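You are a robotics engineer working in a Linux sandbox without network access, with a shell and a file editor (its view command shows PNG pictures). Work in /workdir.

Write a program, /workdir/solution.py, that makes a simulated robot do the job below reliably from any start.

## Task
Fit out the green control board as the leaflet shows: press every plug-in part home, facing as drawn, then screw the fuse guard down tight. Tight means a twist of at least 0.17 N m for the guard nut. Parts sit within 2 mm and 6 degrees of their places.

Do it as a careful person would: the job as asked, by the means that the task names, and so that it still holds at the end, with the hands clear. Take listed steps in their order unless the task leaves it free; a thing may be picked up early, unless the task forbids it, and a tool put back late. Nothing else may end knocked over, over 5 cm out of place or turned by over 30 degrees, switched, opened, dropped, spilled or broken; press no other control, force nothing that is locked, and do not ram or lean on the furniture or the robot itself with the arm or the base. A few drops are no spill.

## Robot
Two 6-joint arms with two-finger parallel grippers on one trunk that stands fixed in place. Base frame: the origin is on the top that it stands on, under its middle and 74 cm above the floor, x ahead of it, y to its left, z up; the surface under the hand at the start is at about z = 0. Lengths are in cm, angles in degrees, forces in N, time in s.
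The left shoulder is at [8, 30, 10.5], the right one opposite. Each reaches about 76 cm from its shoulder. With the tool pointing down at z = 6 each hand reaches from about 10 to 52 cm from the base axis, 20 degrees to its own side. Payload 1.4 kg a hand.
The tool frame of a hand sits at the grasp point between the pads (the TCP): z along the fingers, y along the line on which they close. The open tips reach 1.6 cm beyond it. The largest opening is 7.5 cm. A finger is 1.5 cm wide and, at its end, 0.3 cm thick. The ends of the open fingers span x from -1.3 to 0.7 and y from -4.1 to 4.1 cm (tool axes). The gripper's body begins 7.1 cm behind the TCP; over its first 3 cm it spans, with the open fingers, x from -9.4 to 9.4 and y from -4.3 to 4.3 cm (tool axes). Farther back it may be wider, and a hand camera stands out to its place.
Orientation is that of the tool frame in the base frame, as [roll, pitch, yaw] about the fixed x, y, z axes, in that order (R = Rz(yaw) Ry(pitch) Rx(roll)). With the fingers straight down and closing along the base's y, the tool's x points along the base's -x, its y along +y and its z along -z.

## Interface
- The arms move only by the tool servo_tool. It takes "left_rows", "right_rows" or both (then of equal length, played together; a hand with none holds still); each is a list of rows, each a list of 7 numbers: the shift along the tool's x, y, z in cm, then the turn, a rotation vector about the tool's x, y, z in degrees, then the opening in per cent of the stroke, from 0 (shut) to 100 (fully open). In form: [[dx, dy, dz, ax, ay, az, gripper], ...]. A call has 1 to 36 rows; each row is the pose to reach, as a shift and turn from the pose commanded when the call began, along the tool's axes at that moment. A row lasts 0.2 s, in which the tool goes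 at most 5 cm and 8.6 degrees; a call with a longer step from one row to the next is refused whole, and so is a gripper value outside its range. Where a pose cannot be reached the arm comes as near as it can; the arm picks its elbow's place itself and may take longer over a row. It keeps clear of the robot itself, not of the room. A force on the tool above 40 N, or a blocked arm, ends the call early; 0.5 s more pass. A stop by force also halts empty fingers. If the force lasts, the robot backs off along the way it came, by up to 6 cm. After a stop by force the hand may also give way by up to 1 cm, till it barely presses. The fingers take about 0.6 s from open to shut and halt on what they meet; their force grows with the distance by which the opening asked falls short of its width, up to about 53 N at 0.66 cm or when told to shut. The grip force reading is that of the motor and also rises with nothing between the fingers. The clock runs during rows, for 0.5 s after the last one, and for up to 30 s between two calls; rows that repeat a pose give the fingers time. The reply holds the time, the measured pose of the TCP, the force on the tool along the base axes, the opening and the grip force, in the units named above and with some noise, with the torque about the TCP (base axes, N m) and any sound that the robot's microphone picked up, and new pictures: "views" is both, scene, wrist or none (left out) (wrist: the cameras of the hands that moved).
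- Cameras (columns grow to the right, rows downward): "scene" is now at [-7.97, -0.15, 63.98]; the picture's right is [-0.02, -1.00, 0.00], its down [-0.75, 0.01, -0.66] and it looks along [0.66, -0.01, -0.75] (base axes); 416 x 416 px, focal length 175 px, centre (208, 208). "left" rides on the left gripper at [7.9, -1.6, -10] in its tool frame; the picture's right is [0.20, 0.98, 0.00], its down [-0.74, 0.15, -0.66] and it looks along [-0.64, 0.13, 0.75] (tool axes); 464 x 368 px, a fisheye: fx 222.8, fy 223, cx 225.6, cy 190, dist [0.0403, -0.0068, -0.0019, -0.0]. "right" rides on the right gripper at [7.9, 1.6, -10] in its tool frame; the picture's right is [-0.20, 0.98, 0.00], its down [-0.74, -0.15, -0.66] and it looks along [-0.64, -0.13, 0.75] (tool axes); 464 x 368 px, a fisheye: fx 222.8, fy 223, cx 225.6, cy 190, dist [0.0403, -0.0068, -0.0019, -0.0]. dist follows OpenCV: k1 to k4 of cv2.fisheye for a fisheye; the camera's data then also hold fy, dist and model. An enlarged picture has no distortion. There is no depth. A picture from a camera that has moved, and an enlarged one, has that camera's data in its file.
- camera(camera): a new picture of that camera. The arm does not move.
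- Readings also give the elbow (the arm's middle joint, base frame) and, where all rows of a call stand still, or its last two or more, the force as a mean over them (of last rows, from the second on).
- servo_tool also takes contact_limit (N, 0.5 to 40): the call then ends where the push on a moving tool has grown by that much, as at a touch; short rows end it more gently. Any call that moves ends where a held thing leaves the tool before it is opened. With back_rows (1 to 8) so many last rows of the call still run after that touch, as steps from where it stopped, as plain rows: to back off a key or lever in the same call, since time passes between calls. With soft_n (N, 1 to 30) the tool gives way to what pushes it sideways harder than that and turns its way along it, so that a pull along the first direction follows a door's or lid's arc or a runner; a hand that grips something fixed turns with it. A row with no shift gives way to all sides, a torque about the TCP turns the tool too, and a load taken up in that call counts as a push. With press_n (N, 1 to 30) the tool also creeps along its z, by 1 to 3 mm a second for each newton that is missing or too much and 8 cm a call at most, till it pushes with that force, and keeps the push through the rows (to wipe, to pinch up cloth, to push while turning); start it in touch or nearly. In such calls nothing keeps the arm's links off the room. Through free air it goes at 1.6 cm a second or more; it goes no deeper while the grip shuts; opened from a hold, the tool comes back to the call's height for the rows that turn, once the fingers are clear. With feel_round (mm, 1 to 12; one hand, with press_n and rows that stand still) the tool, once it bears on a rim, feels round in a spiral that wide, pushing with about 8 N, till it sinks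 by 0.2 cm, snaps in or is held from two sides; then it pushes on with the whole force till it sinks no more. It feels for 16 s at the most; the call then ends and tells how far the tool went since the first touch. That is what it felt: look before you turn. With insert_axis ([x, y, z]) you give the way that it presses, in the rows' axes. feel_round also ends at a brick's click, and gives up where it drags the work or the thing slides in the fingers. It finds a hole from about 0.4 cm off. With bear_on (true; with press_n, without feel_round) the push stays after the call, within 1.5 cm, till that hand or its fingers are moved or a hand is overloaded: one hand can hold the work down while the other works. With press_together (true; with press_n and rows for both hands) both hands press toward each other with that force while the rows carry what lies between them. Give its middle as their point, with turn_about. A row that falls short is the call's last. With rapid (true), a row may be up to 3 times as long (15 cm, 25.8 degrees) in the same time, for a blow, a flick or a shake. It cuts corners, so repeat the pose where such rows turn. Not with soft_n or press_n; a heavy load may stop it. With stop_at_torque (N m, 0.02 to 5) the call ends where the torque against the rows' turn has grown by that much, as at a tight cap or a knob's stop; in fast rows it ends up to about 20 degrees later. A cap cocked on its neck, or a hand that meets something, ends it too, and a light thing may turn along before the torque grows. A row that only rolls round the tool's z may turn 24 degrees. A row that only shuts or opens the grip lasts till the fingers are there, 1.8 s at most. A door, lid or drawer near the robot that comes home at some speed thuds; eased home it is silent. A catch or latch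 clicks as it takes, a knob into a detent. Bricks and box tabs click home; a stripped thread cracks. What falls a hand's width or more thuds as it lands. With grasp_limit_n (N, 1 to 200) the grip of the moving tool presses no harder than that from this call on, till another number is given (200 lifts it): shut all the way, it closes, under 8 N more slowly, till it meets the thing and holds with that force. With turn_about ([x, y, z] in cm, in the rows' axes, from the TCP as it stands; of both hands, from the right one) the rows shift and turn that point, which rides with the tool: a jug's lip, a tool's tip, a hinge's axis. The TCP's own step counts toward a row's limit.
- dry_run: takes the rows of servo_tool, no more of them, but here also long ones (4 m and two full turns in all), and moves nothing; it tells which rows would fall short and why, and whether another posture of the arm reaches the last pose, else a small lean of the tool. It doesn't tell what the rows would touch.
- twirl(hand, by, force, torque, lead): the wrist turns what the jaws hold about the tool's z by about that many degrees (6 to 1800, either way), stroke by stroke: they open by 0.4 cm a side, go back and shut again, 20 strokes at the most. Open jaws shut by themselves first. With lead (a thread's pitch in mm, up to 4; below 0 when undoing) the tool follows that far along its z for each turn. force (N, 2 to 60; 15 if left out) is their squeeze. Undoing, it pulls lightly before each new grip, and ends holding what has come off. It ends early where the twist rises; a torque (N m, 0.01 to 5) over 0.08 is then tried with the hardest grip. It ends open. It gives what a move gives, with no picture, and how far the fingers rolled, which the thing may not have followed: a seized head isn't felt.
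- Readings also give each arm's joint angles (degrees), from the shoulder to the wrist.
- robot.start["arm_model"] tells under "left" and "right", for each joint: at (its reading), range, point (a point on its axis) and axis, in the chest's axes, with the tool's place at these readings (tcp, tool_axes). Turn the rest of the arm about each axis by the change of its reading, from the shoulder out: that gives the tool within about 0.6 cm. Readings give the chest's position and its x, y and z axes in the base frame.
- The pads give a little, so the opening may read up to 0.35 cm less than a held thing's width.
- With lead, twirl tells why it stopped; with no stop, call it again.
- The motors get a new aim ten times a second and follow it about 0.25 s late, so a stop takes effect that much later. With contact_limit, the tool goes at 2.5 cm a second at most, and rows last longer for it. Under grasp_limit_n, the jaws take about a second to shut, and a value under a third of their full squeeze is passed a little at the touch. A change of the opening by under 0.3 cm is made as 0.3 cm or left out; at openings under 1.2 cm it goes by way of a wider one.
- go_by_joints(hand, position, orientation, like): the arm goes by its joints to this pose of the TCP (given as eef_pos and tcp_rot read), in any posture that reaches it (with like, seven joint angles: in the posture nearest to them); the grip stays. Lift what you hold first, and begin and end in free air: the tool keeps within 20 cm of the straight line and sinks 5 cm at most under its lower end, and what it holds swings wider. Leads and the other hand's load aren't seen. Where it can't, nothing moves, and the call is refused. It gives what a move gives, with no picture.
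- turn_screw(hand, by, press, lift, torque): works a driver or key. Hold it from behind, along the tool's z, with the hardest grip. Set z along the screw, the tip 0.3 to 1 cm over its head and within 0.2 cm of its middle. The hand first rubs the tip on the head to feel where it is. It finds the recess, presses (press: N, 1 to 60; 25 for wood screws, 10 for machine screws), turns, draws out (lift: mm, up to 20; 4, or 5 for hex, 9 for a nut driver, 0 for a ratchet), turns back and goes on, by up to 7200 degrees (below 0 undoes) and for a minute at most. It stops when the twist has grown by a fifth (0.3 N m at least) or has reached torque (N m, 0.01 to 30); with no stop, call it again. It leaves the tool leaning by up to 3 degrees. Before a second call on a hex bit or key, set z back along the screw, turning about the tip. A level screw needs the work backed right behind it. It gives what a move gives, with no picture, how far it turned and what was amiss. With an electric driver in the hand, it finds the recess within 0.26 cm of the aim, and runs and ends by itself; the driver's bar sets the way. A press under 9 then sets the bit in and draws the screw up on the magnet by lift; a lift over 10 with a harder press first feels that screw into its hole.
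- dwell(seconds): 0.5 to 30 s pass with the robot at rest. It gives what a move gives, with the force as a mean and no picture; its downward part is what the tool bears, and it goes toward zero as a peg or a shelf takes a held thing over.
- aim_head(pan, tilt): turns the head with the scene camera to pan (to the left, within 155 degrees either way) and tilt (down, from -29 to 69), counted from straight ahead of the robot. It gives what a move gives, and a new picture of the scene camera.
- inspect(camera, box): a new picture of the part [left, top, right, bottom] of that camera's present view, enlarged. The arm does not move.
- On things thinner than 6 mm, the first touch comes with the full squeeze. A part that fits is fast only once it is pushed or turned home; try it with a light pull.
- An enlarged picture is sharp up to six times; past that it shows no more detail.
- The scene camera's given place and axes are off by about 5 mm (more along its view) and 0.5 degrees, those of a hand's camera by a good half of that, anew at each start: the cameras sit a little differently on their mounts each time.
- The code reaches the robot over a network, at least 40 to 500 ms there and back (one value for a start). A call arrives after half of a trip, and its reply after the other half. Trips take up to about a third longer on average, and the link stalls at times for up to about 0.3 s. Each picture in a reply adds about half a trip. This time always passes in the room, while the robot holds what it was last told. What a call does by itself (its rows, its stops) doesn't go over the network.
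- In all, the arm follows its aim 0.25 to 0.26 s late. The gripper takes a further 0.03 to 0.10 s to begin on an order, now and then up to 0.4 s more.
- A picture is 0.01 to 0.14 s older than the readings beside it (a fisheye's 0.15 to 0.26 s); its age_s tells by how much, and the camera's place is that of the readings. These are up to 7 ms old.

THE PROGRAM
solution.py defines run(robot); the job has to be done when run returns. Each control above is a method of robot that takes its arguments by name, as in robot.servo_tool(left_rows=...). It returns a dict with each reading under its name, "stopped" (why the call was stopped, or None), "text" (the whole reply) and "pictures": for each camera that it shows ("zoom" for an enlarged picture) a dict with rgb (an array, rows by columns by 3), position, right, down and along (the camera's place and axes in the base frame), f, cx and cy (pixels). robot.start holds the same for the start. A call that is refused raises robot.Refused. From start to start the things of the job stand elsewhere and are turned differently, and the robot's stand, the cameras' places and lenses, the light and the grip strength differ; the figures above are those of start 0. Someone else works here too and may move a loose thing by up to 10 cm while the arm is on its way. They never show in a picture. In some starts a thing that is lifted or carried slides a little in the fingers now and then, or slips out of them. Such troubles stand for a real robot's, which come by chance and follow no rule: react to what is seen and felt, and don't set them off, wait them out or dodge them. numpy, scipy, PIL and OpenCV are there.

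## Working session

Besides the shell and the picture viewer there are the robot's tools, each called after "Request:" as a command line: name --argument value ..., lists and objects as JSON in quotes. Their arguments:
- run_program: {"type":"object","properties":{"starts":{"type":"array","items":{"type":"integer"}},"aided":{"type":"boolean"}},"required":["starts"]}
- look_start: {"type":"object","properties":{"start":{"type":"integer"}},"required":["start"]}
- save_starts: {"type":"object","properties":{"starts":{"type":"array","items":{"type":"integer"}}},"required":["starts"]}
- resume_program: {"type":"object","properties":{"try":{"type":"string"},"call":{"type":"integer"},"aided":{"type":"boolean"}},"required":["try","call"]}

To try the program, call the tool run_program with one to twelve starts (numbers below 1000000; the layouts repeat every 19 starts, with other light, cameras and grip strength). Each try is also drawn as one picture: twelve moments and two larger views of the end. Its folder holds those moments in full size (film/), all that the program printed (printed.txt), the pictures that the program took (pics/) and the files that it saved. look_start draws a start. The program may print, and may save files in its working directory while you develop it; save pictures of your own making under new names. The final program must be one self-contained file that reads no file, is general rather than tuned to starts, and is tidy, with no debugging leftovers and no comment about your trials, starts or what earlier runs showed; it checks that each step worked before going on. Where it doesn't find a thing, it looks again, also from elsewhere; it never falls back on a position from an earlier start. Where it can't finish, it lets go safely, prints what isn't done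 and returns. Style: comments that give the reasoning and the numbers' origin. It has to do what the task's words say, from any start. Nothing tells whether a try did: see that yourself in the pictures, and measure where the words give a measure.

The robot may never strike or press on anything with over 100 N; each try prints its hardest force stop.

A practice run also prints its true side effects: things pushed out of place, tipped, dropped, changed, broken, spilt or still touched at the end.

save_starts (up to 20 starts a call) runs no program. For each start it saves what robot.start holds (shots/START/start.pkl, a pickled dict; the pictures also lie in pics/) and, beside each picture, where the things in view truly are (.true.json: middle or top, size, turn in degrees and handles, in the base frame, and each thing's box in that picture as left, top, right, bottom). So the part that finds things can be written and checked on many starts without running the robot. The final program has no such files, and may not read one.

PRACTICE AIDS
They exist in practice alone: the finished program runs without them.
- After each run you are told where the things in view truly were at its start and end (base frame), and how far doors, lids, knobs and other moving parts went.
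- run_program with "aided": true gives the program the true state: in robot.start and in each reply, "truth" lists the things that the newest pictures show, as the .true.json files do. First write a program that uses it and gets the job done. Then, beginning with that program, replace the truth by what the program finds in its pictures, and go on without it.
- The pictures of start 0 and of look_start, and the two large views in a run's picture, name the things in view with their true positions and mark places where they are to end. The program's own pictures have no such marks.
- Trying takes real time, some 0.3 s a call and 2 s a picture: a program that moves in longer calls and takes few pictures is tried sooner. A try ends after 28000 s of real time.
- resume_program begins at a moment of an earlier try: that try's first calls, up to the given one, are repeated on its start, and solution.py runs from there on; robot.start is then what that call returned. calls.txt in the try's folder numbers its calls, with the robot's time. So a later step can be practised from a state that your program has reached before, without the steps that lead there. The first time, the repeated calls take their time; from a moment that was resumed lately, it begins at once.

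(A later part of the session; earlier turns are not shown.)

```bash
cd /workdir; cat src/i_plan.py src/g_room.py src/e_arms.py
```

```text
# ----------------------------------------------------------------------------------------------
# Planning how to hold a part. Costs are in points; a hand-over counts as much as a poor grasp.
# ----------------------------------------------------------------------------------------------

HAND_OVER = 4.0


@dataclass
class Grasp:
    """One way to hold a part or, with arrays, many."""
    frame: np.ndarray  # the tool's pose in the part's frame
    centre: np.ndarray  # the middle of what the pads touch, in the part's frame
    width: np.ndarray
    wide: np.ndarray  # the opening to come and go with
    dip: np.ndarray  # how far the tips reach past the nearest point of the part
    cost: np.ndarray

    def __getitem__(self, index):
        return Grasp(*(np.asarray(field)[index] for field in vars(self).values()))

    @staticmethod
    def joined(batches):
        return Grasp(*(np.concatenate(fields) for fields in zip(*(vars(batch).values() for batch in batches))))


def faces(shape, axis):
    """The shape as two pads see it that close along an axis, in cells of a millimetre.

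    Gives the cells' places, how far out the shape reaches in each toward either pad, and the same for
    only those faces that may be squeezed: the flats of its body, and not pins, loop or antenna.
    """
    points = skin(shape, 0.09)
    out = np.outer([1, -1], points @ axis)
    firm = np.zeros(out.shape, bool)
    for solid in shape.solids:
        if np.ptp(solid.corners, axis=0).prod() > 0.8:
            inside = (points @ solid.planes[:, :3].T + solid.planes[:, 3]).max(1) < 0.02
            firm |= inside & (out > np.outer([1, -1], solid.corners @ axis).max(1, keepdims=True) - 0.03)
    plane = swing(Z, axis)[:, :2]
    cells, index = np.unique(np.round(points @ plane / 0.1), axis=0, return_inverse=True)
    reach, flats = np.full((2, 2, len(cells)), -9.0)
    for side in (0, 1):
        np.maximum.at(reach[side], index, out[side])
        np.maximum.at(flats[side], index[firm[side]], out[side, firm[side]])
    return 0.1 * cells @ plane.T, reach, flats


@lru_cache(None)
def grasps(name):
    """All sound ways to hold a part, in steps of 15 degrees and 3 mm."""
    shape, batches = PARTS[name], []
    axes = {"guard": [Y], "nut": [Z] + [r @ X for r in TURNS[1:12:2]]}
    for axis in axes.get("nut" if name == "standoff" else name, [X, Y, Z]):
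        cells, reach, flats = faces(shape, axis)
        for flip, tilt in ((flip, tilt) for flip in (1, -1) for tilt in range(0, 360, 15)):
            along = spin(tilt * axis) @ (X if abs(axis[2]) > 0.5 else -Z)
            if name == "guard" and abs(along[2]) < 0.8:
                continue
            rotation = np.column_stack([np.cross(flip * axis, along), flip * axis, along])
            x, z = cells @ rotation[:, 0], cells @ along
            count = min(int(np.ptp(x) / 0.6) + 1, 8)
            aside, dip = (a.ravel() for a in np.meshgrid(np.arange(-count, count + 1) * 0.3, np.arange(0.7, 2.7, 0.3)))
            tx, tz = shape.middle @ rotation[:, 0] + aside, z.min() + dip - TIP
            depth = on_pad(x - tx[:, None], z - tz[:, None])
            # Whatever comes within a millimetre of the pads may end up between them.
            outmost = np.where(depth[:, None] > -0.1, reach, -9).max(2)
            touch = (depth > 0) & (flats >= outmost[..., None] - 0.04).all(1)
            weights = touch / np.maximum(touch.sum(1, keepdims=True), 1)
            cx, cz = weights @ x, weights @ z
            # The patch should lie well inside the pad, and be wide enough that the part can't swivel.
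            hold = on_pad(cx - tx, cz - tz)
            spread = np.sqrt(np.maximum(weights @ (x * x + z * z) - cx ** 2 - cz ** 2, 0))
            middle = flip * (outmost[:, 0] - outmost[:, 1]) / 2
            centre = np.c_[cx, middle, cz] @ rotation.T
            cost = (10 * np.maximum(0.42 - hold, 0) + 4 * np.maximum(0.45 - spread, 0)
                    + 0.4 * norm(np.cross(centre - shape.middle, axis)) + 2 * (outmost.sum(1) < 0.6))
            batch = Grasp(pose(rotation, np.c_[tx, middle, tz] @ rotation.T), centre, outmost.sum(1),
                          np.maximum(outmost.sum(1) + 0.9, 1.7), dip, cost)
            batches.append(batch[(touch.sum(1) > 8) & (hold > 0.17) & (spread > 0.2)])
    return Grasp.joined(batches)


def likeliest(costs, count, noise=2.0):
    """The indices of some of the cheapest, shuffled a little so that they aren't all alike."""
    order = np.argsort(costs + CHANCE.uniform(0, noise, len(costs)))[:count]
    return order[np.isfinite(costs[order])]


def grasp_costs(arm, frames, holds, terrain, costs, lift):
    """What it costs to have these grasps on a part at the best of some poses, and which pose that is.

    The hand has to be able to back off along its fingers, and to rise by lift. Tips that brush
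    what is under them do no harm, so 1.5 mm less room will do there than beside them.
    """
    tools = (frames[:, None] @ holds.frame).reshape(-1, 4, 4)
    costs = np.where(tools[:, 2, 2] < -0.55, costs.ravel(), np.inf)
    tried = np.flatnonzero(np.isfinite(costs))
    tools, held = tools[tried], holds[tried % len(holds.cost)]
    backed = tools @ pose(None, np.outer(-held.dip - 3, Z))
    free = np.min([leeway(arm.joints_for(t)) for t in (tools, backed, shift(z=lift) @ tools)], 0)
    clear = terrain.over(carry(tools, hand_points(ENDS, held.wide)), 0.1).min(-1) > 0
    guess = np.where(clear & (free > 3), costs[tried] + 0.15 * np.maximum(14 - free, 0), np.inf)
    best = likeliest(guess, 2000)
    tools, held = tools[best], held[best]
    tips = np.min([terrain.room(carry(tools, hand_points(TIPS, opening)), (0.1, 0.2, 0.3, 0.5), 0.15)
                   for opening in (held.width, held.wide)], 0)
    rest = terrain.room(carry(tools, hand_points(REST, held.wide)), (0.5, 1.2))
    costs = np.full(len(costs), np.inf)
    costs[tried[best]] = np.where((tips > 0.09) & (rest > 0.4), guess[best] + 16 * (0.5 - tips) ** 2 + 1.2 - rest, np.inf)
    costs = costs.reshape(len(frames), -1)
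    return costs.min(0), costs.argmin(0)


def slant(frames, holds):
    """How many degrees the tool leans from straight down."""
    return np.degrees(np.arccos(np.clip(-(frames[:, None] @ holds.frame)[..., 2, 2], -1, 1)))


def pick_costs(arm, thing, holds, terrain):
    frames = thing.frame[None]
    return grasp_costs(arm, frames, holds, terrain, holds.cost + (slant(frames, holds) / 45) ** 2, 3)[0]


def seat_costs(arm, name, seats, holds, terrain):
    """A push should go along the fingers and through the part's middle. A nut has to lie on the tool's axis."""
    lean = slant(seats, holds)
    costs = holds.cost + (lean / 24) ** 2 + 1.5 * norm(holds.centre[:, :2])
    if name == "nut":
        off = norm(carry(inverse(holds.frame), [PARTS[name].middle])[:, 0, :2])
        costs = np.where((lean < 8) & (off < 0.25), costs + 4 * off, np.inf)
    return grasp_costs(arm, seats, holds, terrain, np.where(lean < 40, costs, np.inf), entry(name) + 2)


def entry(name):
    """How high over its seat a part is when it first meets its socket or stud."""
    return {"standoff": STUD_TOP - PCB_TOP, "guard": STUD_TOP - PCB_TOP - 3.4,
            "nut": STUD_TOP - PCB_TOP - 3.8}.get(name, -PINS[0])


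def pair_costs(first, second):
    """For each of some grasps and each of some others: the cost of having both hands on the part at once."""
    i, j = np.nonzero(first.frame[:, :3, 2] @ second.frame[:, :3, 2].T < 0.3)
    for points in (ENDS, np.vstack([TIPS, REST])):
        room = np.min([hand_clearance(carry(inverse(a.frame) @ b.frame, hand_points(points, b.width)),
                                      a.width[:, None], a.wide[:, None]).min(-1, initial=9)
                       for a, b in ((first[i], second[j]), (second[j], first[i]))], 0)
        i, j, room = (a[room > 0.17] for a in (i, j, room))
    costs = np.full((len(first.cost), len(second.cost)), np.inf)
    costs[i, j] = HAND_OVER + 14 * np.maximum(0.55 - room, 0) ** 2
    return costs


def chains(holds, starts, ends):
    """Ways from a first grasp to a last, as lists of (arm, index), the cheapest first.

    starts and ends give each arm's cost for each grasp. A tool can lean only some 35 degrees near
    the table, so a part that lies the wrong way up goes from hand to hand, once or twice.
    """
    found = []
    for arm in starts:
        costs = starts[arm] + ends[arm]
        found += [(costs[i], [(arm, i)]) for i in likeliest(costs, 12, 0.2)]
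    for twice in (False, True):
        if min([cost for cost, _ in found], default=99) < (1 + twice) * HAND_OVER + 3:
            break
        for arm in starts:
            first = likeliest(starts[arm], 30 if twice else 80)
            middle = likeliest(holds.cost, 200, 8.0) if twice else likeliest(ends[arm.other], 4000 // max(len(first), 8))
            last = likeliest(ends[arm], 40) if twice else middle
            if not len(first) or not len(last):
                continue
            costs = starts[arm][first, None] + pair_costs(holds[first], holds[middle])
            if twice:
                onward = pair_costs(holds[middle], holds[last]) + ends[arm][last]
                costs += holds.cost[middle] + onward.min(1)
            else:
                costs += ends[arm.other][middle]
            for i, j in zip(*np.unravel_index(likeliest(costs.ravel(), 25, 0.8), costs.shape)):
                chain = [(arm, first[i]), (arm.other, middle[j])]
                found.append((costs[i, j], chain + [(arm, last[onward[j].argmin()])] if twice else chain))
    return sorted(found, key=lambda pair: pair[0])


ROTATIONS = Rotation.random(30000, CHANCE).as_matrix()


@lru_cache(None)
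def offering_poses(arm):
    """Poses of the tool between the arms, low enough that a part which slips doesn't fall far."""
    tools = pose(ROTATIONS, CHANCE.uniform((15, -15, 10), (42, 15, 24), (len(ROTATIONS), 3)))
    return tools[np.minimum(*[leeway(arm.joints_for(tools @ shift(z=z))) for z in (0, -5)]) > 8]


def meeting(arm, offered, taken, terrain):
    """The joint angles at which a hand can offer a part to the other one; None if there are none."""
    tools = offering_poses(arm)
    theirs = tools @ inverse(offered.frame) @ taken.frame
    joints = [arm.joints_for(tools), arm.other.joints_for(theirs),
              arm.other.joints_for(theirs @ shift(z=-taken.dip - 3))]
    free = np.min([leeway(j) for j in joints], 0)
    costs = np.where(free > 7, 0.1 * np.maximum(22 - free, 0) + 0.08 * tools[:, 2, 3], np.inf)
    for i in likeliest(costs, 25, 0.3):
        giver, taker = Bulk(arm.base, joints[0][i], offered.wide), Bulk(arm.other.base, np.array(joints)[1:, i], taken.wide)
        high = min(giver.points[..., 2].min(), taker.points[..., 2].min()) > CEILING
        if high and giver.room(terrain) > 2 and (taker.room(terrain, giver, hands=False) > 2).all():
            return joints[0][i]
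    return None


def lookouts(arm, point, distance, lean):
    """Joint angles at which the hand's camera sees a point from this far, from up to lean off upright.

    Also gives the ways in which it then looks. The point shows in the picture's upper half, clear
    of the fingers.
    """
    rays = ROTATIONS @ unit([0, -0.38, 1])
    steep = -rays[:, 2] > np.cos(np.radians(lean))
    joints = arm.joints_for(pose(ROTATIONS[steep], point - distance * rays[steep]) @ inverse(arm.mount))
    free = leeway(joints) > 6
    return joints[free], rays[steep][free]


# ----------------------------------------------------------------------------------------------
# The room that the hands and arms take
# ----------------------------------------------------------------------------------------------

# Palm, motor, camera stalk and camera, as boxes in the tool's frame that serve for either hand.
BODY = np.array([((-9.6, -4.4, -9.2), (0.9, 4.4, -6.0)), ((-8, -3.6, -20), (-0.8, 3.6, -9)),
                 ((-1, -2.6, -12.8), (9, 2.6, -11.3)), ((6.5, -3.7, -12.7), (10.7, 3.7, -8.2))])
# Balls round the arm: the link that carries each, its place on that link and its radius.
BALLS = [*[(1, (0, 0, z), 4.6) for z in (2, 6, 10, 14, 18, 22)], (2, (0, 0, 0), 6.5),
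         *[(2, (0.17 * z - 4.3, 0, z), 5.5) for z in (2, 7, 12, 17)], (2, (0, 0, 21), 4.5),
         (3, (0, 0, 0), 4.5), *[(4, (x, 0, 0), 4.0) for x in (-4.5, 0, 4.5)]]
RADII = np.array([radius for _, _, radius in BALLS])
UPPER, LOWER = slice(0, 10), slice(7, None)


def fin(z):
    """A finger's back edge, inner face and outer face at these z."""
    return [np.interp(-z, -FIN[:, 0], FIN[:, i]) for i in (1, 2, 3)]


def on_pad(x, z):
    """How far inside the outline of a finger's pad a place is."""
    return np.minimum(np.minimum(FIN_FRONT - x, 0.78 * (x - fin(z)[0])), TIP - z)


def hand_clearance(points, shut, wide):
    """How far points in a tool's frame are from that hand, while its fingers go between two openings."""
    x, y, z = np.moveaxis(points, -1, 0)
    across = np.maximum(shut / 2 - np.abs(y), np.abs(y) - wide / 2 - fin(z)[2])
    room = np.maximum(np.maximum(-on_pad(x, z), FIN[-1, 0] - z), across)
    for low, high in BODY:
        sides = [np.maximum(a - v, v - b) for v, a, b in zip((x, y, z), low, high)]
        room = np.minimum(room, np.maximum(np.maximum(sides[0], sides[1]), sides[2]))
    return room


def fin_points(heights, spacing):
    """Points on the outer faces and the edges of the shut fingers, each with the side that it is on."""
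    points = []
    for z in heights:
        back, inner, outer = fin(z)
        row = np.linspace(back, FIN_FRONT, int((FIN_FRONT - back) / spacing) + 2)
        points += [(x, outer, z) for x in row] + [(x, inner, z) for x in (row if z == TIP else row[[0, -1]])]
    return np.array([(x, side * y, z, side) for side in (-1, 1) for x, y, z in points])


def body_points(spacing):
    points = Shape([box("finger", (b - a)[:2], (a[2], b[2]), (a + b)[:2] / 2) for a, b in BODY]).skin(spacing)
    return np.c_[points, np.zeros(len(points))]


ENDS = fin_points([TIP, 0.4, -1.2], 9)
TIPS = fin_points(np.linspace(TIP, -2.2, 10), 0.5)
REST = np.vstack([fin_points([-3, -3.9, -4.7, -5.4], 1.1), body_points(2.6)])
WHOLE = np.vstack([fin_points([TIP, 0.4, -0.8, -2], 1.1), REST])


def hand_points(points, opening):
    """Those points with the fingers this far open; for many openings, a set for each."""
    return points[:, :3] + np.multiply.outer(np.multiply.outer(np.asarray(opening) / 2, points[:, 3]), Y)


class Bulk:
    """An arm in one posture or many, with what its hand holds (points in the tool's frame)."""

    def __init__(self, base, joints, opening, load=np.zeros((0, 3))):
        frames = links(base, joints)
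        self.tool, self.opening = frames[-1], opening
        self.balls = np.concatenate([carry(frames[link], [place]) for link, place, _ in BALLS], -2)
        self.points = carry(self.tool, np.vstack([hand_points(WHOLE, opening), load]))

    def from_balls(self, balls, radii):
        squares = ((self.points ** 2).sum(-1)[..., None] + (balls ** 2).sum(-1)[..., None, :]
                   - 2 * self.points @ np.swapaxes(balls, -1, -2))
        return (np.sqrt(np.maximum(squares.min(-2), 0)) - radii).min(-1)

    def own_room(self, terrain):
        """The room between the hand and its own arm, and between the forearm and what is on the table."""
        return np.minimum(self.from_balls(self.balls[..., UPPER, :], RADII[UPPER]),
                          (terrain.over(self.balls[..., LOWER, :], 5.0) - RADII[LOWER]).min(-1))

    def room(self, terrain, other=None, hands=True):
        """All the room that it has, up to 2.5 cm."""
        rooms = [terrain.room(self.points, (0.5, 1.2, 2.5)), self.own_room(terrain)]
        if other is not None:
            apart = norm(self.balls[..., None, :] - other.balls[..., None, :, :]) - RADII[:, None] - RADII
            rooms += [apart.min((-1, -2)), self.from_balls(other.balls, RADII), other.from_balls(self.balls, RADII)]
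        if other is not None and hands:
            rooms += [hand_clearance(carry(inverse(a.tool), b.points), a.opening, a.opening).min(-1)
                      for a, b in ((self, other), (other, self))]
        return np.min(rooms, 0)


# ----------------------------------------------------------------------------------------------
# The arms' geometry, from robot.start["arm_model"]. Joint angles here count from a straight arm
# that points up; the readings' third joint, which is fixed, is left out.
# ----------------------------------------------------------------------------------------------

BASES = {"left": np.array([6.0, 30.0, 10.5]), "right": np.array([6.0, -30.0, 10.5])}
SHOULDER, UPPER_ARM, FOREARM, WRIST = 2.0, 26.4, 25.22, 7.43
TOOL = np.array([4.4, 0.0, 16.59])
# The elbow is kept bent by 14 degrees or more, as a straight arm can't be steered outward.
LIMITS = np.array([[-125, -88, 14, -74.3, -88, -118], [125, 118, 161.3, 101.7, 88, 118]])
AXES = [Z, Y, Y, Y, -X, Z]
LINKS = [(0, 0, 0), (SHOULDER, 0, 0), (0, 0, UPPER_ARM), (0, 0, FOREARM), (0, 0, WRIST), (0, 0, 0)]


def links(base, joints):
    """The poses of the six links and of the tool, for one set of joint angles or many."""
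    joints = np.radians(joints)
    frame, frames = pose(None, base), []
    for i, (axis, link) in enumerate(zip(AXES, LINKS)):
        across = np.cross(np.eye(3), axis)
        step = np.zeros(joints.shape[:-1] + (4, 4)) + pose(None, link)
        a = joints[..., i, None, None]
        step[..., :3, :3] += np.sin(a) * across + (1 - np.cos(a)) * (across @ across)
        frame = frame @ step
        frames.append(frame)
    return frames + [frame @ pose(None, TOOL)]


def tool_at(base, joints):
    return links(base, joints)[-1]


def joints_for(base, tool):
    """The joint angles for one pose of the tool or many, with the elbow up; nan beyond reach."""
    x, z = tool[..., :3, 0], tool[..., :3, 2]
    wrist = tool[..., :3, 3] - tool[..., :3, :3] @ TOOL - base
    pan = np.arctan2(wrist[..., 1], wrist[..., 0])
    ahead = np.stack([np.cos(pan), np.sin(pan), 0 * pan], -1)
    side = np.cross(Z, ahead)
    swerve = (z * side).sum(-1)
    along = unit(z - swerve[..., None] * side)
    end = wrist - WRIST * along
    out, up = (end * ahead).sum(-1) - SHOULDER, end[..., 2]
    bend = (out ** 2 + up ** 2 - UPPER_ARM ** 2 - FOREARM ** 2) / (2 * UPPER_ARM * FOREARM)
    elbow = np.arccos(np.where(np.abs(bend) < 1, bend, np.nan))
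    lift = np.arctan2(out, up) - np.arctan2(FOREARM * np.sin(elbow), UPPER_ARM + FOREARM * np.cos(elbow))
    nod = (np.arctan2((along * ahead).sum(-1), along[..., 2]) - lift - elbow + np.pi) % (2 * np.pi) - np.pi
    level = np.cross(side, along)
    roll = np.arctan2((x * np.cross(z, level)).sum(-1), (x * level).sum(-1))
    return np.degrees(np.stack([pan, lift, elbow, nod, np.arcsin(np.clip(swerve, -1, 1)), roll], -1))


def leeway(joints):
    """How many degrees the joint that is nearest to a limit has left."""
    return np.nan_to_num(np.minimum(joints - LIMITS[0], LIMITS[1] - joints).min(-1), nan=-99.0)


def camera_pose(picture):
    u, _, v = np.linalg.svd(np.array([picture["right"], picture["down"], picture["along"]], float).T)
    return pose(u @ v, picture["position"])


def read_pose(reading, hand):
    rotation = Rotation.from_euler("xyz", reading[hand + "_tcp_rot"], degrees=True).as_matrix()
    return pose(rotation, reading[hand + "_eef_pos"])
```

```bash
cd /workdir; cat src/f_table.py; cat dev/hooks.py dev/build.py; cat tmp/x3.py
```

```text
# ----------------------------------------------------------------------------------------------
# What is on the table
# ----------------------------------------------------------------------------------------------

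class Thing:
    def __init__(self, name, frame):
        self.name, self.shape = name, {**PARTS, **FIXTURES}[name]
        self.sharp = False  # its pose is from close by, not from the head's far view
        self.loose = name in PARTS  # it is a part that isn't fitted yet
        self.place(frame)

    def place(self, frame):
        self.frame = frame
        # For a part that looks much the same when turned about its z: what speaks for each turn.
        self.facings = {a: 0.0 for a in FACINGS.get(self.name, [0])}

    def distance(self, points):
        return self.shape.clearance(carry(inverse(self.frame), np.reshape(points, (-1, 3)))).min()

    @property
    def middle(self):
        return carry(self.frame, self.shape.middle)

    @property
    def model(self):
        return self.shape, self.frame


FACINGS = {"relay": [0, 90, 180, 270], "driver": [0, 180], "arming plug": [0, 180], "radio": [0, 180],
           "processor": [0, 180]}
# The robot's own footing: the head's pole, which leans back, and each arm's plate and column.
POLE = Solid([*rod("finger", 8, (0, 5)).corners, *rod("finger", 8, (45, 50), (-20, 0)).corners], "finger")
FOOTING = [(Shape([rod("steel", 12, (0, 2)), POLE]), shift(-0.5))] + [
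    (Shape([box("finger", (7.4, 20.2), (0, 0.6)), rod("finger", 9, (0.6, 6)), rod("finger", 12, (6, 15))]),
     shift(*base[:2])) for base in BASES.values()]


class Terrain:
    """The height of whatever is on the table, on a grid of millimetres."""

    CORNER, CELLS = np.array([-25.0, -95.0]), np.array([1100, 1900])

    def __init__(self, models, ground=None):
        self.heights = np.zeros(self.CELLS, np.int16) if ground is None else ground.heights.copy()
        self.widened = {}
        for shape, frame in models:
            for solid in shape.solids:
                self.add(solid, frame)

    def cells(self, points):
        return np.clip(((points[..., :2] - self.CORNER) * 10 + 0.5).astype(int), 0, self.CELLS - 1)

    def add(self, solid, frame):
        corners = carry(frame, solid.corners)
        cells = self.cells(corners)
        low, high = cells.min(0), cells.max(0) + 1
        covered = np.zeros(high - low, np.uint8)
        cv2.fillConvexPoly(covered, cv2.convexHull(np.int32(cells - low)[:, ::-1]), 1)
        x, y = (np.arange(low[i], high[i]) / 10 + self.CORNER[i] for i in (0, 1))
        top = np.full(covered.shape, corners[:, 2].max())
        for a, b, c, d in solid.planes @ inverse(frame):
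            if c > 0.2:
                top = np.minimum(top, -(a * x[:, None] + b * y + d) / c)
        patch = self.heights[low[0]:high[0], low[1]:high[1]]
        np.maximum(patch, np.int16(100 * top * covered), out=patch)

    def over(self, points, margin):
        """How high each point is over the highest thing within margin of it; below 0, over the lowest."""
        if margin not in self.widened:
            size = 2 * round(10 * abs(margin)) + 1
            kind = cv2.MORPH_ELLIPSE if margin < 0.6 else cv2.MORPH_RECT
            widen = cv2.dilate if margin > 0 else cv2.erode
            self.widened[margin] = widen(self.heights, cv2.getStructuringElement(kind, (size, size)))
        cells = self.cells(points)
        return points[..., 2] - self.widened[margin][cells[..., 0], cells[..., 1]] / 100

    def room(self, points, margins, low=0.0):
        """How much room sets of points have, up to the widest margin. Below them, low cm count as more room."""
        return np.max([np.minimum(m, self.over(points, m).min(-1) + low) for m in margins], 0)


# ----------------------------------------------------------------------------------------------
# Finding things in a view of the table
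# ----------------------------------------------------------------------------------------------

# The stuffs that give each flat thing away. The first of a group is its own; the others may cover it.
FLAT_SIGNS = {"board": [["pcb"], ["black"]], "rack": [["wood"], ["pink"]], "tray": [["wood", "amber"]],
              "guard": [["amber"]]}
# For a part: its telling stuff, and the least and most of it that may show in one patch, in square cm.
PART_SIGNS = {**{f"{colour} fuse": (colour, 0.4, 12) for colour in ("yellow", "green", "orange", "blue")},
              "driver": ("purple", 0.15, 20), "relay": ("black", 1.5, 45), "arming plug": ("red", 0.4, 14),
              "radio": ("white", 0.8, 30), "processor": ("blue", 0.2, 25), "standoff": ("white", 0.15, 30),
              "nut": ("brass", 0.5, 16)}
SPHERE = unit(np.random.default_rng(0).normal(size=(200, 3)))


def disc(radius):
    size = 2 * int(radius) + 1
    return cv2.getStructuringElement(cv2.MORPH_ELLIPSE, (size, size))


def mat_colour(rgb):
    """The colour of the mat, in a picture where it is the commonest grey."""
    colours = rgb.reshape(-1, 3).astype(np.float32)
    greys = colours[np.ptp(colours, axis=1) < 0.3 * colours.max(1)]
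    return np.median(greys if len(greys) else colours, 0) + 0.1


def panorama(tiles, columns, correction):
    """One view from enlarged pictures of equal size that adjoin, with the fall of the light taken out."""
    rgb = np.vstack([np.hstack([tile["rgb"] for tile in tiles[i:i + columns]]) for i in range(0, len(tiles), columns)])
    small = cv2.resize(rgb, None, fx=1 / 8, fy=1 / 8, interpolation=cv2.INTER_AREA).astype(np.float32)
    grey = mat_colour(small[len(small) // 3:, small.shape[1] // 4:-small.shape[1] // 4])
    level = np.ones(small.shape[:2], np.float32)
    for band in (0.3, 0.2, 0.15):
        _, saturation, brightness = tint(small / grey / level[..., None])
        bare = np.float32((saturation < 0.13) & (np.abs(np.log(brightness)) < band))
        level = np.divide(*[cv2.GaussianBlur(a, (0, 0), 9) + 0.003 for a in (bare * (small / grey).mean(-1), bare)])
    light = grey * cv2.resize(level, rgb.shape[1::-1])[..., None]
    return View({**tiles[0], "rgb": rgb}, correction @ camera_pose(tiles[0]), light, "even mat")


def find_fixture(view, name, others, **where):
    """The fit of the board, the rack or the tray, which lie flat on the table."""
    shape = FIXTURES[name]
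    flat = find_flat(view, shape, FLAT_SIGNS[name], others, **where)
    # The tray is nearly the same from both sides, so its rails have to tell.
    fits = [Fit([view], shape, flat @ turn(a * Z), others, 1.2, (1.5, 1.5, 1, 3, 3, 5))
            for a in ((0, 180) if name == "tray" else (0,))]
    first = max(fits, key=lambda fit: fit.count)
    again = Fit([view], shape, first.frame, others, 1.0, (1.5, 1.5, 1, 3, 3, 5))
    return max(first, again, key=lambda fit: fit.count)


def find_guard(view, known, terrain):
    """The fit of the guard, which lies flat on whatever is under it."""
    guess = find_flat(view, PARTS["guard"], FLAT_SIGNS["guard"], FOOTING)
    pixel, fits = view.project(carry(guess, 0.4 * Z)), []
    for height in np.arange(0, 5.1, 0.3):
        frame = pose(guess[:3, :3], view.on_level(pixel, height + 0.4) - 0.4 * Z)
        if abs(terrain.over(carry(frame, skin(PARTS["guard"])), 0.1).min()) < 0.3:
            fits.append(Fit([view], PARTS["guard"], frame, known, 0.8, (1, 1, 0.2, 1, 1, 4)))
    return max(fits, key=lambda fit: fit.count, default=None)


class Strangeness:
    """What a view shows that is neither table nor robot (balls) nor a known thing, at half its size."""

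    def __init__(self, view, known, balls=()):
        self.view, self.known = view, known
        self.pixels = np.stack(np.meshgrid(*[np.arange(0, n - 1, 2) + 0.5 for n in view.size]), -1)
        self.tints = tint(sample(view.rgb, self.pixels))
        self.ground = view.on_level(self.pixels, 1.0)
        self.scale = view.scale(self.ground[len(self.ground) // 2, self.ground.shape[1] // 2]) / 2
        stuff = view.cast(self.pixels.reshape(-1, 2), known)[3].reshape(self.pixels.shape[:2])
        expected = np.maximum(likeness(self.tints, view.mat), likeness(self.tints, STUFF_INDEX["bench"]))
        for kind in np.unique(stuff[stuff >= 0]):
            near = cv2.dilate(np.uint8(stuff == kind), disc(max(0.25 * self.scale, 1))) > 0
            expected = np.where(near, np.maximum(expected, likeness(self.tints, kind)), expected)
        self.strange = np.ones(expected.shape, np.uint8)
        for middle, radius in balls:
            self.strike(middle + radius * SPHERE)
        for shape, frame in FOOTING:
            for solid in shape.solids:
                self.strike(carry(frame, solid.corners))
        self.by_robot = cv2.dilate(1 - self.strange, disc(2))
        self.strange *= expected < -1.5
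        # No part is 6 cm across both ways. What is that big belongs to other work, and may be tall.
        closed = cv2.morphologyEx(self.strange, cv2.MORPH_CLOSE, disc(0.3 * self.scale))
        gaps = cv2.connectedComponents(1 - closed)[1]
        closed[(np.bincount(gaps.ravel()) < 100 * self.scale ** 2)[gaps]] = 1
        self.big = cv2.morphologyEx(closed, cv2.MORPH_OPEN, disc(3.0 * self.scale))
        for _ in range(3):  # give them back their corners
            self.big = closed * cv2.dilate(self.big, disc(0.45 * self.scale))
        self.keep_out = self.behind_big()
        self.terrain = Terrain(known, self.keep_out)

    def strike(self, points):
        """Take what lies within the outline of these points as explained."""
        if ((points - self.view.eye) @ self.view.camera[:3, 2] > 2).all():
            cv2.fillConvexPoly(self.strange, cv2.convexHull(np.int32(self.view.project(points) / 2)), 0)

    def behind_big(self):
        """A terrain that rises steeply to 28 cm (a leaflet) from the foot of each big thing on, seen from the eye."""
        terrain, feet = Terrain([]), self.view.on_level(self.pixels[self.big > 0]) - self.view.eye
        nearest = np.full(720, 300.0)
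        np.minimum.at(nearest, np.int32(np.degrees(np.arctan2(feet[:, 1], feet[:, 0])) * 2 + 360), norm(feet[:, :2]))
        x, y = (np.arange(Terrain.CELLS[i]) / 10 + Terrain.CORNER[i] - self.view.eye[i] for i in (0, 1))
        bearing = np.int32(np.degrees(np.arctan2(y, x[:, None])) * 2 + 360) % 720
        terrain.heights[:] = 100 * np.clip(3.5 * (np.hypot(y, x[:, None]) - nearest[bearing]), 0, 28)
        return terrain

    def spots(self, shown, least, most, count):
        """The places where a patch of these pixels shows that has the size of a part, in square cm."""
        shown = cv2.morphologyEx(np.float32(self.strange * shown), cv2.MORPH_OPEN, np.ones((2, 2), np.uint8))
        patches = cv2.connectedComponents(np.uint8(shown > 0.2))[1]
        size, in_big, by_robot = (np.bincount(patches.ravel(), w.ravel()) / self.scale ** 2
                                  for w in (shown > 0.2, self.big, self.by_robot))
        # A patch at the robot's outline is most likely a bit of the robot, so it comes last.
        shown *= np.float32((size < most) * (in_big < 0.4 * size) * np.where(by_robot > 0, 0.25, 1))[patches]
        areas = 2 * np.pi * 0.9 ** 2 * cv2.GaussianBlur(shown, (0, 0), 0.9 * self.scale)
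        # An arm can pick nothing up that lies over 62 cm from its base.
        reach = np.min([norm(self.ground - base) for base in BASES.values()], 0)
        areas[(self.terrain.over(self.ground, 0.1) < -9) | (reach > 62)] = 0
        for _ in range(count):
            row, column = np.unravel_index(areas.argmax(), areas.shape)
            if areas[row, column] < least:
                return
            cv2.circle(areas, (int(column), int(row)), int(2.2 * self.scale), 0, -1)
            if patches[row, column]:
                areas[cv2.dilate(np.uint8(patches == patches[row, column]), disc(self.scale)) > 0] *= 0.5
            # The part rests on whatever its ray comes down on, with its middle about 1 cm higher.
            ray = np.array([self.view.on_level(self.pixels[row, column], z) for z in np.arange(4.5, 0.7, -0.2)])
            yield ray[np.argmax(np.r_[self.terrain.over(ray[:-1], 0.1) < 1.0, True])]

    def parts(self, wanted, barred=()):
        """Those of the wanted parts (a list of names) that show. Barred: names and places that proved false."""
        guesses, found = [], []

        def consider(name, place):
            fit = recognise([self.view], PARTS[name], place, 1.2, self.known, count=6, depth=0.3, terrain=self.terrain)
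            thing = Thing(name, fit.frame)
            trace("candidate", name, place, fit.support, fit.merit)
            if all(other != name or norm(thing.middle - at) > 2.5 for other, at in barred):
                # Any patch of the right colour has merit; only the part itself has the right outline.
                guesses.append((fit.merit * fit.support ** 3, thing))

        def lacking(name):
            return sum(thing.name == name for thing in found) < wanted.count(name)

        def choose(least):
            for worth, thing in sorted(guesses, key=lambda guess: -guess[0]):
                if worth > least and lacking(thing.name) and not any(self.overlap(thing, other) for other in found):
                    found.append(thing)
                    self.strike(carry(thing.frame, thing.shape.corners[:, None] + 0.4 * SPHERE[:30]).reshape(-1, 3))

        for name in dict.fromkeys(wanted):
            stuff, *areas = PART_SIGNS[name]
            for place in self.spots(np.exp(likeness(self.tints, STUFF_INDEX[stuff])), *areas, 2 * wanted.count(name) + 5):
                consider(name, place)
        choose(0.9)
        # Glare or an odd pose may hide a part's colour, so try those that lack on all that is left.
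        for place in self.spots(1, 0.8, 30, 8):
            for name in filter(lacking, dict.fromkeys(wanted)):
                consider(name, place)
        choose(0.12)
        return found

    def overlap(self, a, b):
        pixels = self.view.project(carry(a.frame, skin(a.shape)))
        return (self.view.cast(pixels, [b.model])[1] == 0).mean() > 0.4

    def clutter(self):
        """Where something lies that is still not explained."""
        left = cv2.morphologyEx(self.strange * (1 - self.big), cv2.MORPH_OPEN, disc(0.5 * self.scale))
        step = max(int(0.7 * self.scale), 1)
        return self.ground[::step, ::step][left[::step, ::step] > 0]


# ---- development hooks (not in the final program) ----
import os as _os, pickle as _pickle, time as _time, threading as _threading, faulthandler as _fh, traceback as _tb
_S = dict(n=0, link=None, log=None, t0=_time.time())
def _fmt(x):
    if isinstance(x, (float, np.floating)): return '%.2f' % x
    if isinstance(x, np.ndarray): return np.array2string(x, precision=2, suppress_small=True, max_line_width=300)
    if isinstance(x, list): return str([(a, int(b)) for a, b in x])
    return str(x)
def trace(*a):
    if _S['log'] is None: _S['log'] = open('log.txt', 'a')
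    c = _S['link'].reply['clock'] if _S['link'] else 0
    _S['log'].write('%4.0f c%d ' % (c, _S.get('calls', 0)) + ' '.join(map(_fmt, a)) + '\n'); _S['log'].flush()
def _slim(v):
    p = dict(v.picture); p['rgb'] = cv2.imencode('.png', p['rgb'], [cv2.IMWRITE_PNG_COMPRESSION, 1])[1]
    return dict(p=p, camera=v.camera, grey=getattr(v, 'grey', None), mat=v.mat)
def _name(shape):
    return next((n for n, s in {**PARTS, **FIXTURES}.items() if s is shape), None) or ('lump' if shape is LUMP else ('fingers', 2 * (np.abs(shape.corners[:, 1]).min() - .03)) if len(shape.solids) == 12 else 'footing')
def trace_keep(tag, data):
    _S['n'] += 1; _os.makedirs('d', exist_ok=True); _pickle.dump(data, open('d/%04d_%s.pkl' % (_S['n'], tag.replace(' ', '_')), 'wb')); return _S['n']
def trace_fit(tag, fit):
    n = trace_keep(tag, dict(views=[_slim(v) for v in fit.views], name=_name(fit.shape), frame=fit.frame, frames=fit.frames, others=[(_name(s), f) for s, f in fit.others], support=fit.support))
    trace('  #%d' % n, tag, 'sup', fit.support, *(['merit', fit.merit] if 'merit' in vars(fit) else []))
def trace_view(tag, view, models):
    n = trace_keep(tag, dict(views=[_slim(view)], models=[(_name(s), f) for s, f in models])); trace('  #%d' % n, tag)
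_vi = View.__init__
def _view(self, picture, camera, grey, mat='mat'):
    _vi(self, picture, camera, grey, mat); self.grey = grey if np.ndim(grey) == 1 else np.median(grey.reshape(-1, 3)[::97], 0)
View.__init__ = _view
_call = Link.call
def _logged(self, name, **k):
    _S['link'] = self; _S['calls'] = _S.get('calls', 0) + 1
    r = _call(self, name, **k)
    if r.get('stopped'): trace('STOPPED', r['stopped'], r['text'][-300:])
    for key in r:
        if key not in _KNOWN and not key.endswith(_ENDS) and 'joints allow' not in key and 'times; it' not in key: trace('KEY', key, str(r[key])[:200])
    return r
_KNOWN = ('stopped', 'text', 'clock', 'chest position', 'chest axes', 'head pan, tilt', 'pictures', 'truth')
_ENDS = ('_eef_pos', '_tcp_rot', '_wrist_force', '_moment', '_gripper_width', '_finger_force', '_joint angles', '_elbow', '_mean force')
Link.call = _logged
def _watchdog(seconds):
    def bite():
        _time.sleep(seconds); _fh.dump_traceback(file=open('watchdog.txt', 'w')); _os._exit(3)
    _threading.Thread(target=bite, daemon=True).start()
_run = run
def run(robot):
    _watchdog(WATCHDOG)
    try: _run(robot)
    except Exception:
        trace(_tb.format_exc()); print(_tb.format_exc()[-500:])
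    trace('END real', _time.time() - _S['t0'], 'cpu', _time.process_time())
_look=Arm.look
def _lk(self,point,half):
    v=_look(self,point,half); v.picture=dict(v.picture,hand=self.name,aim=self.aim.copy(),read=self.read,given=self.given_mount,width=self.width,force=self.force,tool=self.tool); return v
Arm.look=_lk
"""python build.py [final | watchdog_seconds [extra.py]]"""
import glob,sys,re
src=''.join(open(f).read() for f in sorted(glob.glob('/workdir/src/*.py')))
if sys.argv[1]=='final':
    src=''.join(l for l in src.splitlines(True) if not re.match(r'\s*trace(_\w+)?\(',l))
else:
    src="import os\nos.environ['OMP_NUM_THREADS']=os.environ['OPENBLAS_NUM_THREADS']='1'\n"+src
    for f in sys.argv[2:]: src+='\n'+open(f).read()
    src+='\nWATCHDOG=%s\n'%sys.argv[1]+open('/workdir/dev/hooks.py').read()
open('/workdir/solution.py','w').write(src); compile(src,'solution.py','exec'); print(len(src.splitlines()),'lines')
import os
_k=int(os.getcwd().split('start')[-1])
ALL=STEPS
PICK={8:[0,4,7],2:[9,10,11],0:[12,13,14,15,16],12:[12,13,14,15,16]}[_k]
def _runx(self):
    self.begin()
    self.survey(self.lacking())
    for i in PICK:
        name,seat=STEPS[i]
        for _ in range(4):
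            trace("STEP", name, self.link.reply["clock"])
            try:
                if self.step(name, seat): break
            except Trouble as trouble:
                trace("TROUBLE", trouble)
                self.recover()
        else:
            if any(a.held for a in self.arms): return
    self.park()
Job.run=_runx
def snd(r): return r['text'][r['text'].find('sound')-20:][:120] if 'sound' in r['text'] else ''
def put_in(self, arm, seat):
    thing = arm.held; name=thing.name
    hover = shift(z=entry(name) + 0.6) @ seat
    self.travel(arm, arm.joints_for(shift(z=1.2) @ self.board.frame @ hover @ arm.grasp.frame))
    for look in range(3):
        if not self.look_in_hand(arm):
            return False
        board = self.see_board(arm, seat)
        off = inverse(board @ hover) @ arm.load
        trace("hover", off[:3, 3], spin_of(off))
        if look and norm(off[:2, 3]) < 0.05 and norm(spin_of(off)) < 1:
            break
        arm.settle(board @ hover @ arm.grasp.frame, board @ seat @ arm.grasp.frame, 0.04)
    free = arm.force
    def tell(tag):
        off = inverse(board @ seat) @ arm.load
        trace(tag, off[:3, 3], spin_of(off), arm.force - free, snd(arm.link.reply)); return off[2,3]
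    def shot(tag):
        for point,half in close_ups(thing): trace_view(tag, arm.look(carry(arm.load,point),half+.5), [(thing.shape, arm.load), (self.board.shape, board)])
    tell('start')
    arm.slide(board @ shift(z=entry(name) - 0.3) @ seat @ arm.grasp.frame, 0.3)
    plug = name not in ("standoff", "guard", "nut")
    for _ in range(16):
        z=tell('push')
        if (arm.force - free)[2] > (9 if plug else 6): break
        arm.lean(-0.4 * Z if plug or name!='standoff' else -.7*Z)
    shot('touch')
    if name!='nut' and z>entry(name)-.35:
        r=self.link.call('servo_tool',**{arm.name+'_rows':[[0,0,0,0,0,0,0]]*3},press_n=14 if plug else 8,feel_round=3,insert_axis=(-Z@arm.tool[:3,:3]).tolist())
        trace('FEEL',r['text'][:50],r['text'][-330:].replace('\n',' | ')); tell('felt'); shot('felt')
        for _ in range(8):
            if (arm.force - free)[2]<3: break
            arm.aim=arm.read; arm.lean(max((arm.force - free)[2]/9,.3)*Z); tell('ease')
        arm.aim=arm.read; arm.aim_known=False
    if plug:
        for _ in range(12):
            arm.lean(-0.5*Z); tell('press')
            if (arm.force - free)[2] > 28: break
        shot('pushed')
    if name=='nut':
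        arm.relax(); tell('relaxed')
        for _ in range(3):
            r=self.link.call('twirl',hand=arm.name,by=1080,force=15,torque=.25,lead=1.0)
            trace('TWIRL',r['text'].replace('\n',' | ')[:100],'...',r['text'].replace('\n',' | ')[-400:]); tell('twirled'); shot('twirled')
            if 'twist' in r['text']: break
        arm.aim=arm.read; arm.aim_known=False; arm.grasp=replace(arm.grasp,wide=3.4)
    else:
        arm.relax(); tell('relaxed')
    self.let_go(arm)
    board = self.see_board(arm, seat)
    fit = Fit([arm.look(carry(board @ seat, p), h + .5) for p,h in close_ups(thing)], thing.shape, board @ seat,
              self.around(thing.middle, thing) + [arm.fingers], 0.8, (0.03, 0.03, 0.5, 3, 3, 3))
    trace_fit("seated", fit)
    off = inverse(board @ seat) @ fit.frame
    trace("seated", off[:3, 3], spin_of(off))
    thing.frame, thing.loose = self.board.frame @ seat, False
    return True
Job.put_in=put_in
```

```bash
cd /workdir; cat src/j_calibration.py | sed -n 1,69p; cat dev/j2.py | head -30; W=170 ./L 016_start8 | sed -n 60,150p
```

```text
# ----------------------------------------------------------------------------------------------
# Calibration
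# ----------------------------------------------------------------------------------------------

class Calibration:
    """Each joint reads up to 4 degrees off, and each camera sits a few millimetres off its given place.

    Pictures of the board from many postures, and of the fingers, tell both, and where the board is.
    """

    # How far each unknown may be off. The board lies flat, so only its x, y and yaw are unknown.
    BOARD_SPREAD = [3, 3, 3]
    ARM_SPREAD = [0.6, 0.8, 0.9, 2, 2, 2.5,  # joint offsets
                  0.1, 0.1, 0.1, 0.15, 0.15, 0.3,  # gear play
                  0.3, 0.3, 0.3, 0.3, 0.3, 0.3,  # the camera's mount
                  0.12, 0.12, 0.12]  # the hand's place at the start
    # At the start the hand is where it is read, whatever the joints' offsets, but for this sag.
    SAG = np.array([0.08, 0, -0.33])

    def __init__(self, arms, board):
        self.sightings, self.board, self.first_guess = {arm: [] for arm in arms}, board, board.frame
        self.spread = np.array(self.BOARD_SPREAD + self.ARM_SPREAD * len(arms))
        self.values = np.zeros(len(self.spread))

    def add(self, arm, fit):
        """A fit, just made, of the board or of the hand's own fingers."""
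        floor = np.diag([0.04] * 3 + [0.12] * 3) ** 2
        weights = np.linalg.inv(np.linalg.cholesky(4 * fit.covariance + floor))
        seen = inverse(fit.views[0].camera) @ fit.frame
        self.sightings[arm].append((arm.read, arm.pull, fit.shape is self.board.shape, seen, fit.frame, fit.pivot, weights))

    def count(self, arm):
        return sum(of_board for _, _, of_board, *_ in self.sightings[arm])

    def unpack(self, values):
        arms = {}
        for arm, own in zip(self.sightings, values[3:].reshape(len(self.sightings), -1)):
            offsets, play, shifted, turned, place = np.split(own, [6, 12, 15, 18])
            read, true = tool_at(BASES[arm.name], np.array([arm.home, arm.home + offsets]))[:, :3, 3]
            arms[arm] = (BASES[arm.name] + read - true + self.SAG + place, offsets, PLAY + play,
                         arm.given_mount @ pose(spin(turned), shifted))
        return shift(*values[:2]) @ self.first_guess @ turn(values[2] * Z), arms

    def misses(self, values):
        board, arms = self.unpack(values)
        misses = [values / self.spread]
        for arm, (base, offsets, play, mount) in arms.items():
            if self.sightings[arm]:
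                read, pull, of_board, seen, frame, pivot, weights = map(np.array, zip(*self.sightings[arm]))
                tool = tool_at(base, read + offsets - play * pull)
                thing = np.where(of_board[:, None, None], board, tool)
                error = frame @ inverse(thing) @ tool @ mount @ seen @ inverse(frame)
                error = np.c_[carry(error, pivot[:, None])[:, 0] - pivot, spin_of(error)]
                misses.append((weights @ error[..., None]).ravel())
        return np.concatenate(misses)

    def solve(self):
        """Gauss-Newton steps, in which a sighting that is far off counts for less."""
        for _ in range(3):
            misses = self.misses(self.values)
            slopes = np.array([self.misses(self.values + 1e-3 * d) - misses for d in np.eye(len(self.values))]) / 1e-3
            weighted = slopes / np.hypot(1, misses / 2.5)
            self.values = self.values - np.linalg.solve(weighted @ slopes.T, weighted @ misses)
        self.board.frame, arms = self.unpack(self.values)
        for arm, errors in arms.items():
            arm.base, arm.offsets, arm.gear_play, arm.mount = errors
        trace("calibration", np.sqrt((self.misses(self.values)[len(self.values):] ** 2).mean()), self.values[:3], *[a.offsets for a in arms])
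from show import *
def jac(base,q,point=None):
    fr=links(base,q); p=fr[-1][:3,3] if point is None else point
    ax=np.array([f[:3,:3]@a for f,a in zip(fr,AXES)]); o=np.array([f[:3,3] for f in fr[:6]])
    return np.c_[np.cross(ax,p-o)/100,ax]   # joints x 6
A=[];B=[]
S=[]
for k in(0,19,38,57):
    S+=[(BASES['left'],aim,read,f) for tag,aim,read,j,f,c in pickle.load(open(f'../runs/017_start{k}/out.pkl','rb'))][::4]
for f in glob.glob('../runs/01[456]*/d/*'):
    if 'tiles' in f or 'survey' in f or 'head' in f or 'board' in f or ('016' in f and ('push' in f or 'felt' in f or 'guard' in f)): continue
    for v in pickle.load(open(f,'rb'))['views']:
        p=v['p']
        if 'aim' in p and 'force' in p:
            S.append((BASES[p['hand']],p['aim'],p['read'],p['force']))
            if 'touch' in f: print(f,p['aim']-p['read'],p['force'],jac(BASES[p['hand']],p['read'])[:,:3]@p['force'])
for b,aim,read,f in S:
    Ji=np.linalg.inv(jac(b,read)); A.append(-(Ji*np.radians(aim-read))[:3]); B.append(f)
A=np.vstack(A);B=np.concatenate(B); ok=np.isfinite(A).all(1)&(np.abs(A).max(1)<3); A,B=A[ok],B[ok]
K=np.linalg.lstsq(A,B,rcond=None)[0]; print(len(S),K,(A@K-B).std(),B.std())
  94 c79 go left 1 [  0.3   12.64  86.94  66.95 -13.58 -56.19]
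 112 c81 go left 1 [   3.61   27.37   68.75   91.47  -17.36 -101.78]
 114 c83   #28 examine yellow fuse sup 0.88 merit 8.27
 114 c83   #29 rack sup 0.51
 114 c83 facings yellow fuse 8.33
 114 c83   #30 follow yellow fuse sup 0.89 merit 8.33
 114 c83 rest yellow fuse 0.13 -1.18
 114 c83 chain 8.22 left w 2.1 dip 0.7 z [-1.  -0.3  0. ] right w 2.9 dip 1.6 z [ 0.  0. -1.]
 114 c83 plan yellow fuse left 3.1 0.7 right inf 0.7
 114 c83 go left 1 [-17.01  21.32  79.66  67.13   9.07 -32.71]
 118 c85 facings yellow fuse 14.63
 118 c85   #31 follow yellow fuse sup 0.83 merit 6.30
 118 c85 take [ 0.14 -0.01 -0.42] 1.55
 120 c86 settle left [-0.12 -0.33 -0.05] 0.31
 122 c87 settle left [0.24 0.15 0.15] 0.53
 124 c88 settle left [ 0.03  0.01 -0.04] 0.17
 124 c89 facings yellow fuse 19.81
 124 c89   #32 follow yellow fuse sup 0.82 merit 5.18
 124 c89 take [0.06 0.01 0.18] 0.81
 126 c90 arrived [0.28 0.02 0.1 ] 0.67 [-0.7  0.1 -0.2]
 127 c91 shut 2.12 2.11
 129 c93 facings yellow fuse 21.65
 129 c93 again 0.45 1.84 0.75 2.82
 129 c93   #33 follow yellow fuse sup 0.45 merit 1.84
 129 c93 in hand [ 0.03  0.07 -0.18] [ 16.53   1.58 -14.91]
 129 c93 chain 7.34 left w 2.1 dip 0.7 z [-0.9 -0.3 -0.3] right w 2.9 dip 1.3 z [ 0.  0. -1.]
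 129 c93 plan yellow fuse left 0.0 0.7 right inf 0.7
 129 c93 go left 2 [-51.76   4.47 100.59  21.19   9.08 -50.66]
 133 c96 facings yellow fuse 22.90
 133 c96   #34 follow yellow fuse sup 0.72 merit 1.25
 133 c96 in hand [-0.01 -0.17 -0.1 ] [11.46 -5.01  6.53]
 133 c96 chain 8.92 left w 2.1 dip 0.7 z [-0.8 -0.2 -0.5] right w 2.9 dip 1.0 z [1.  0.  0.3] left w 0.9 dip 1.6 z [ 0.  -0.3 -1. ]
 133 c96 plan yellow fuse left 0.0 0.7 right inf 0.7
 133 c96 go left 1 [-19.33   6.14 101.37  49.06 -68.89 -98.24]
 136 c98 facings yellow fuse 25.44
 136 c98   #35 follow yellow fuse sup 0.64 merit 2.54
 136 c98 in hand [ 0.04 -0.01 -0.05] [ 0.84 -0.09  0.18]
 136 c98 go right 2 [  23.38   -6.41  141.89  -49.31   66.6  -109.07]
 140 c101 facings yellow fuse 28.95
 140 c101   #36 follow yellow fuse sup 0.75 merit 3.51
 140 c101 take [ 0.6  -0.11  0.2 ] 2.15
 142 c102 settle right [ 0.35 -1.05 -0.  ] 2.19
 144 c103 settle right [-0.11  0.44 -0.06] 1.29
 146 c104 settle right [-0.08  0.26  0.  ] 0.62
 148 c105 settle right [ 0.02 -0.07  0.05] 0.28
 148 c106 facings yellow fuse 31.78
 148 c106   #37 follow yellow fuse sup 0.66 merit 2.83
 148 c106 take [ 0.04 -0.2  -0.23] 2.13
 151 c107 settle right [ 0.25 -0.61  0.02] 1.01
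 153 c108 settle right [-0.03  0.06  0.01] 0.14
 155 c109 arrived [-0.02 -0.16  0.01] 0.59 [-2.4 -1.7  0.4]
 156 c110 shut 2.81 2.90
 159 c113 facings yellow fuse 34.73
 159 c113   #38 follow yellow fuse sup 0.68 merit 2.94
 159 c113 in hand [-0.19  0.08  0.2 ] [ 0.17 -0.35  1.04]
 159 c113 chain 4.77 right w 2.9 dip 1.0 z [ 1.  -0.   0.3] left w 0.9 dip 1.6 z [ 0.  -0.3 -1. ]
 159 c113 plan yellow fuse left inf 0.7 right 0.0 0.7
 159 c113 go left 1 [  0. -40.  85.  10.   0.   0.]
 164 c115 go right 3 [27.64 23.28 84.85 69.01 61.31 93.97]
 172 c120 facings yellow fuse 38.47
 172 c120 again 0.55 3.75 0.51 3.73
 172 c120   #39 follow yellow fuse sup 0.55 merit 3.75
 172 c120 in hand [ 0.01 -0.03 -0.  ] [-1.15 -3.32 -1.01]
 172 c120 go left 1 [-38.71 -32.3  119.38  42.91  -4.29 -72.46]
 175 c122 facings yellow fuse 42.07
 175 c122   #40 follow yellow fuse sup 0.70 merit 3.60
 175 c122 take [-0.38  0.04 -0.28] 1.14
 177 c123 settle left [-0.02 -0.22 -0.23] 0.67
 179 c124 settle left [-0.08 -0.13 -0.12] 0.56
 181 c125 settle left [-0.04  0.11  0.11] 0.31
 183 c126 settle left [0.01 0.01 0.02] 0.23
 183 c127 facings yellow fuse 44.37
 183 c127   #41 follow yellow fuse sup 0.77 merit 2.30
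 183 c127 take [-0.17  0.02  0.14] 1.11
 186 c128 settle left [-0.25 -0.21 -0.27] 0.71
 188 c129 settle left [-0.01 -0.09  0.01] 0.15
 190 c130 settle left [ 0.04 -0.01 -0.04] 0.65
 192 c131 arrived [ 0.08 -0.14  0.01] 0.41 [-0.3  1.1  1.5]
 193 c132 shut 0.80 0.90
 196 c135 facings yellow fuse 45.46
 196 c135   #42 follow yellow fuse sup 0.60 merit 1.09
 196 c135 in hand [-0.03 -0.05 -0.01] [ 0.51 -0.12 -1.59]
 196 c135 chain 0.46 left w 0.9 dip 1.6 z [ 0.  -0.3 -1. ]
 196 c135 plan yellow fuse left 0.0 0.5 right inf 0.5
 196 c135 go right 1 [  0. -40.  85.  10.   0.   0.]
 201 c137 go left 2 [-53.38  30.03  63.1   78.23  12.18 -50.75]
 204 c140 facings yellow fuse 47.12
 204 c140   #43 follow yellow fuse sup 0.62 merit 1.67
 204 c140 in hand [ 0.13 -0.06 -0.33] [-1.44 -4.03  1.66]
 204 c141   #44 seat sup 0.88
 204 c141 board off [-0.14 -0.05 -0.05] [-0.17  0.62 -0.05]
```

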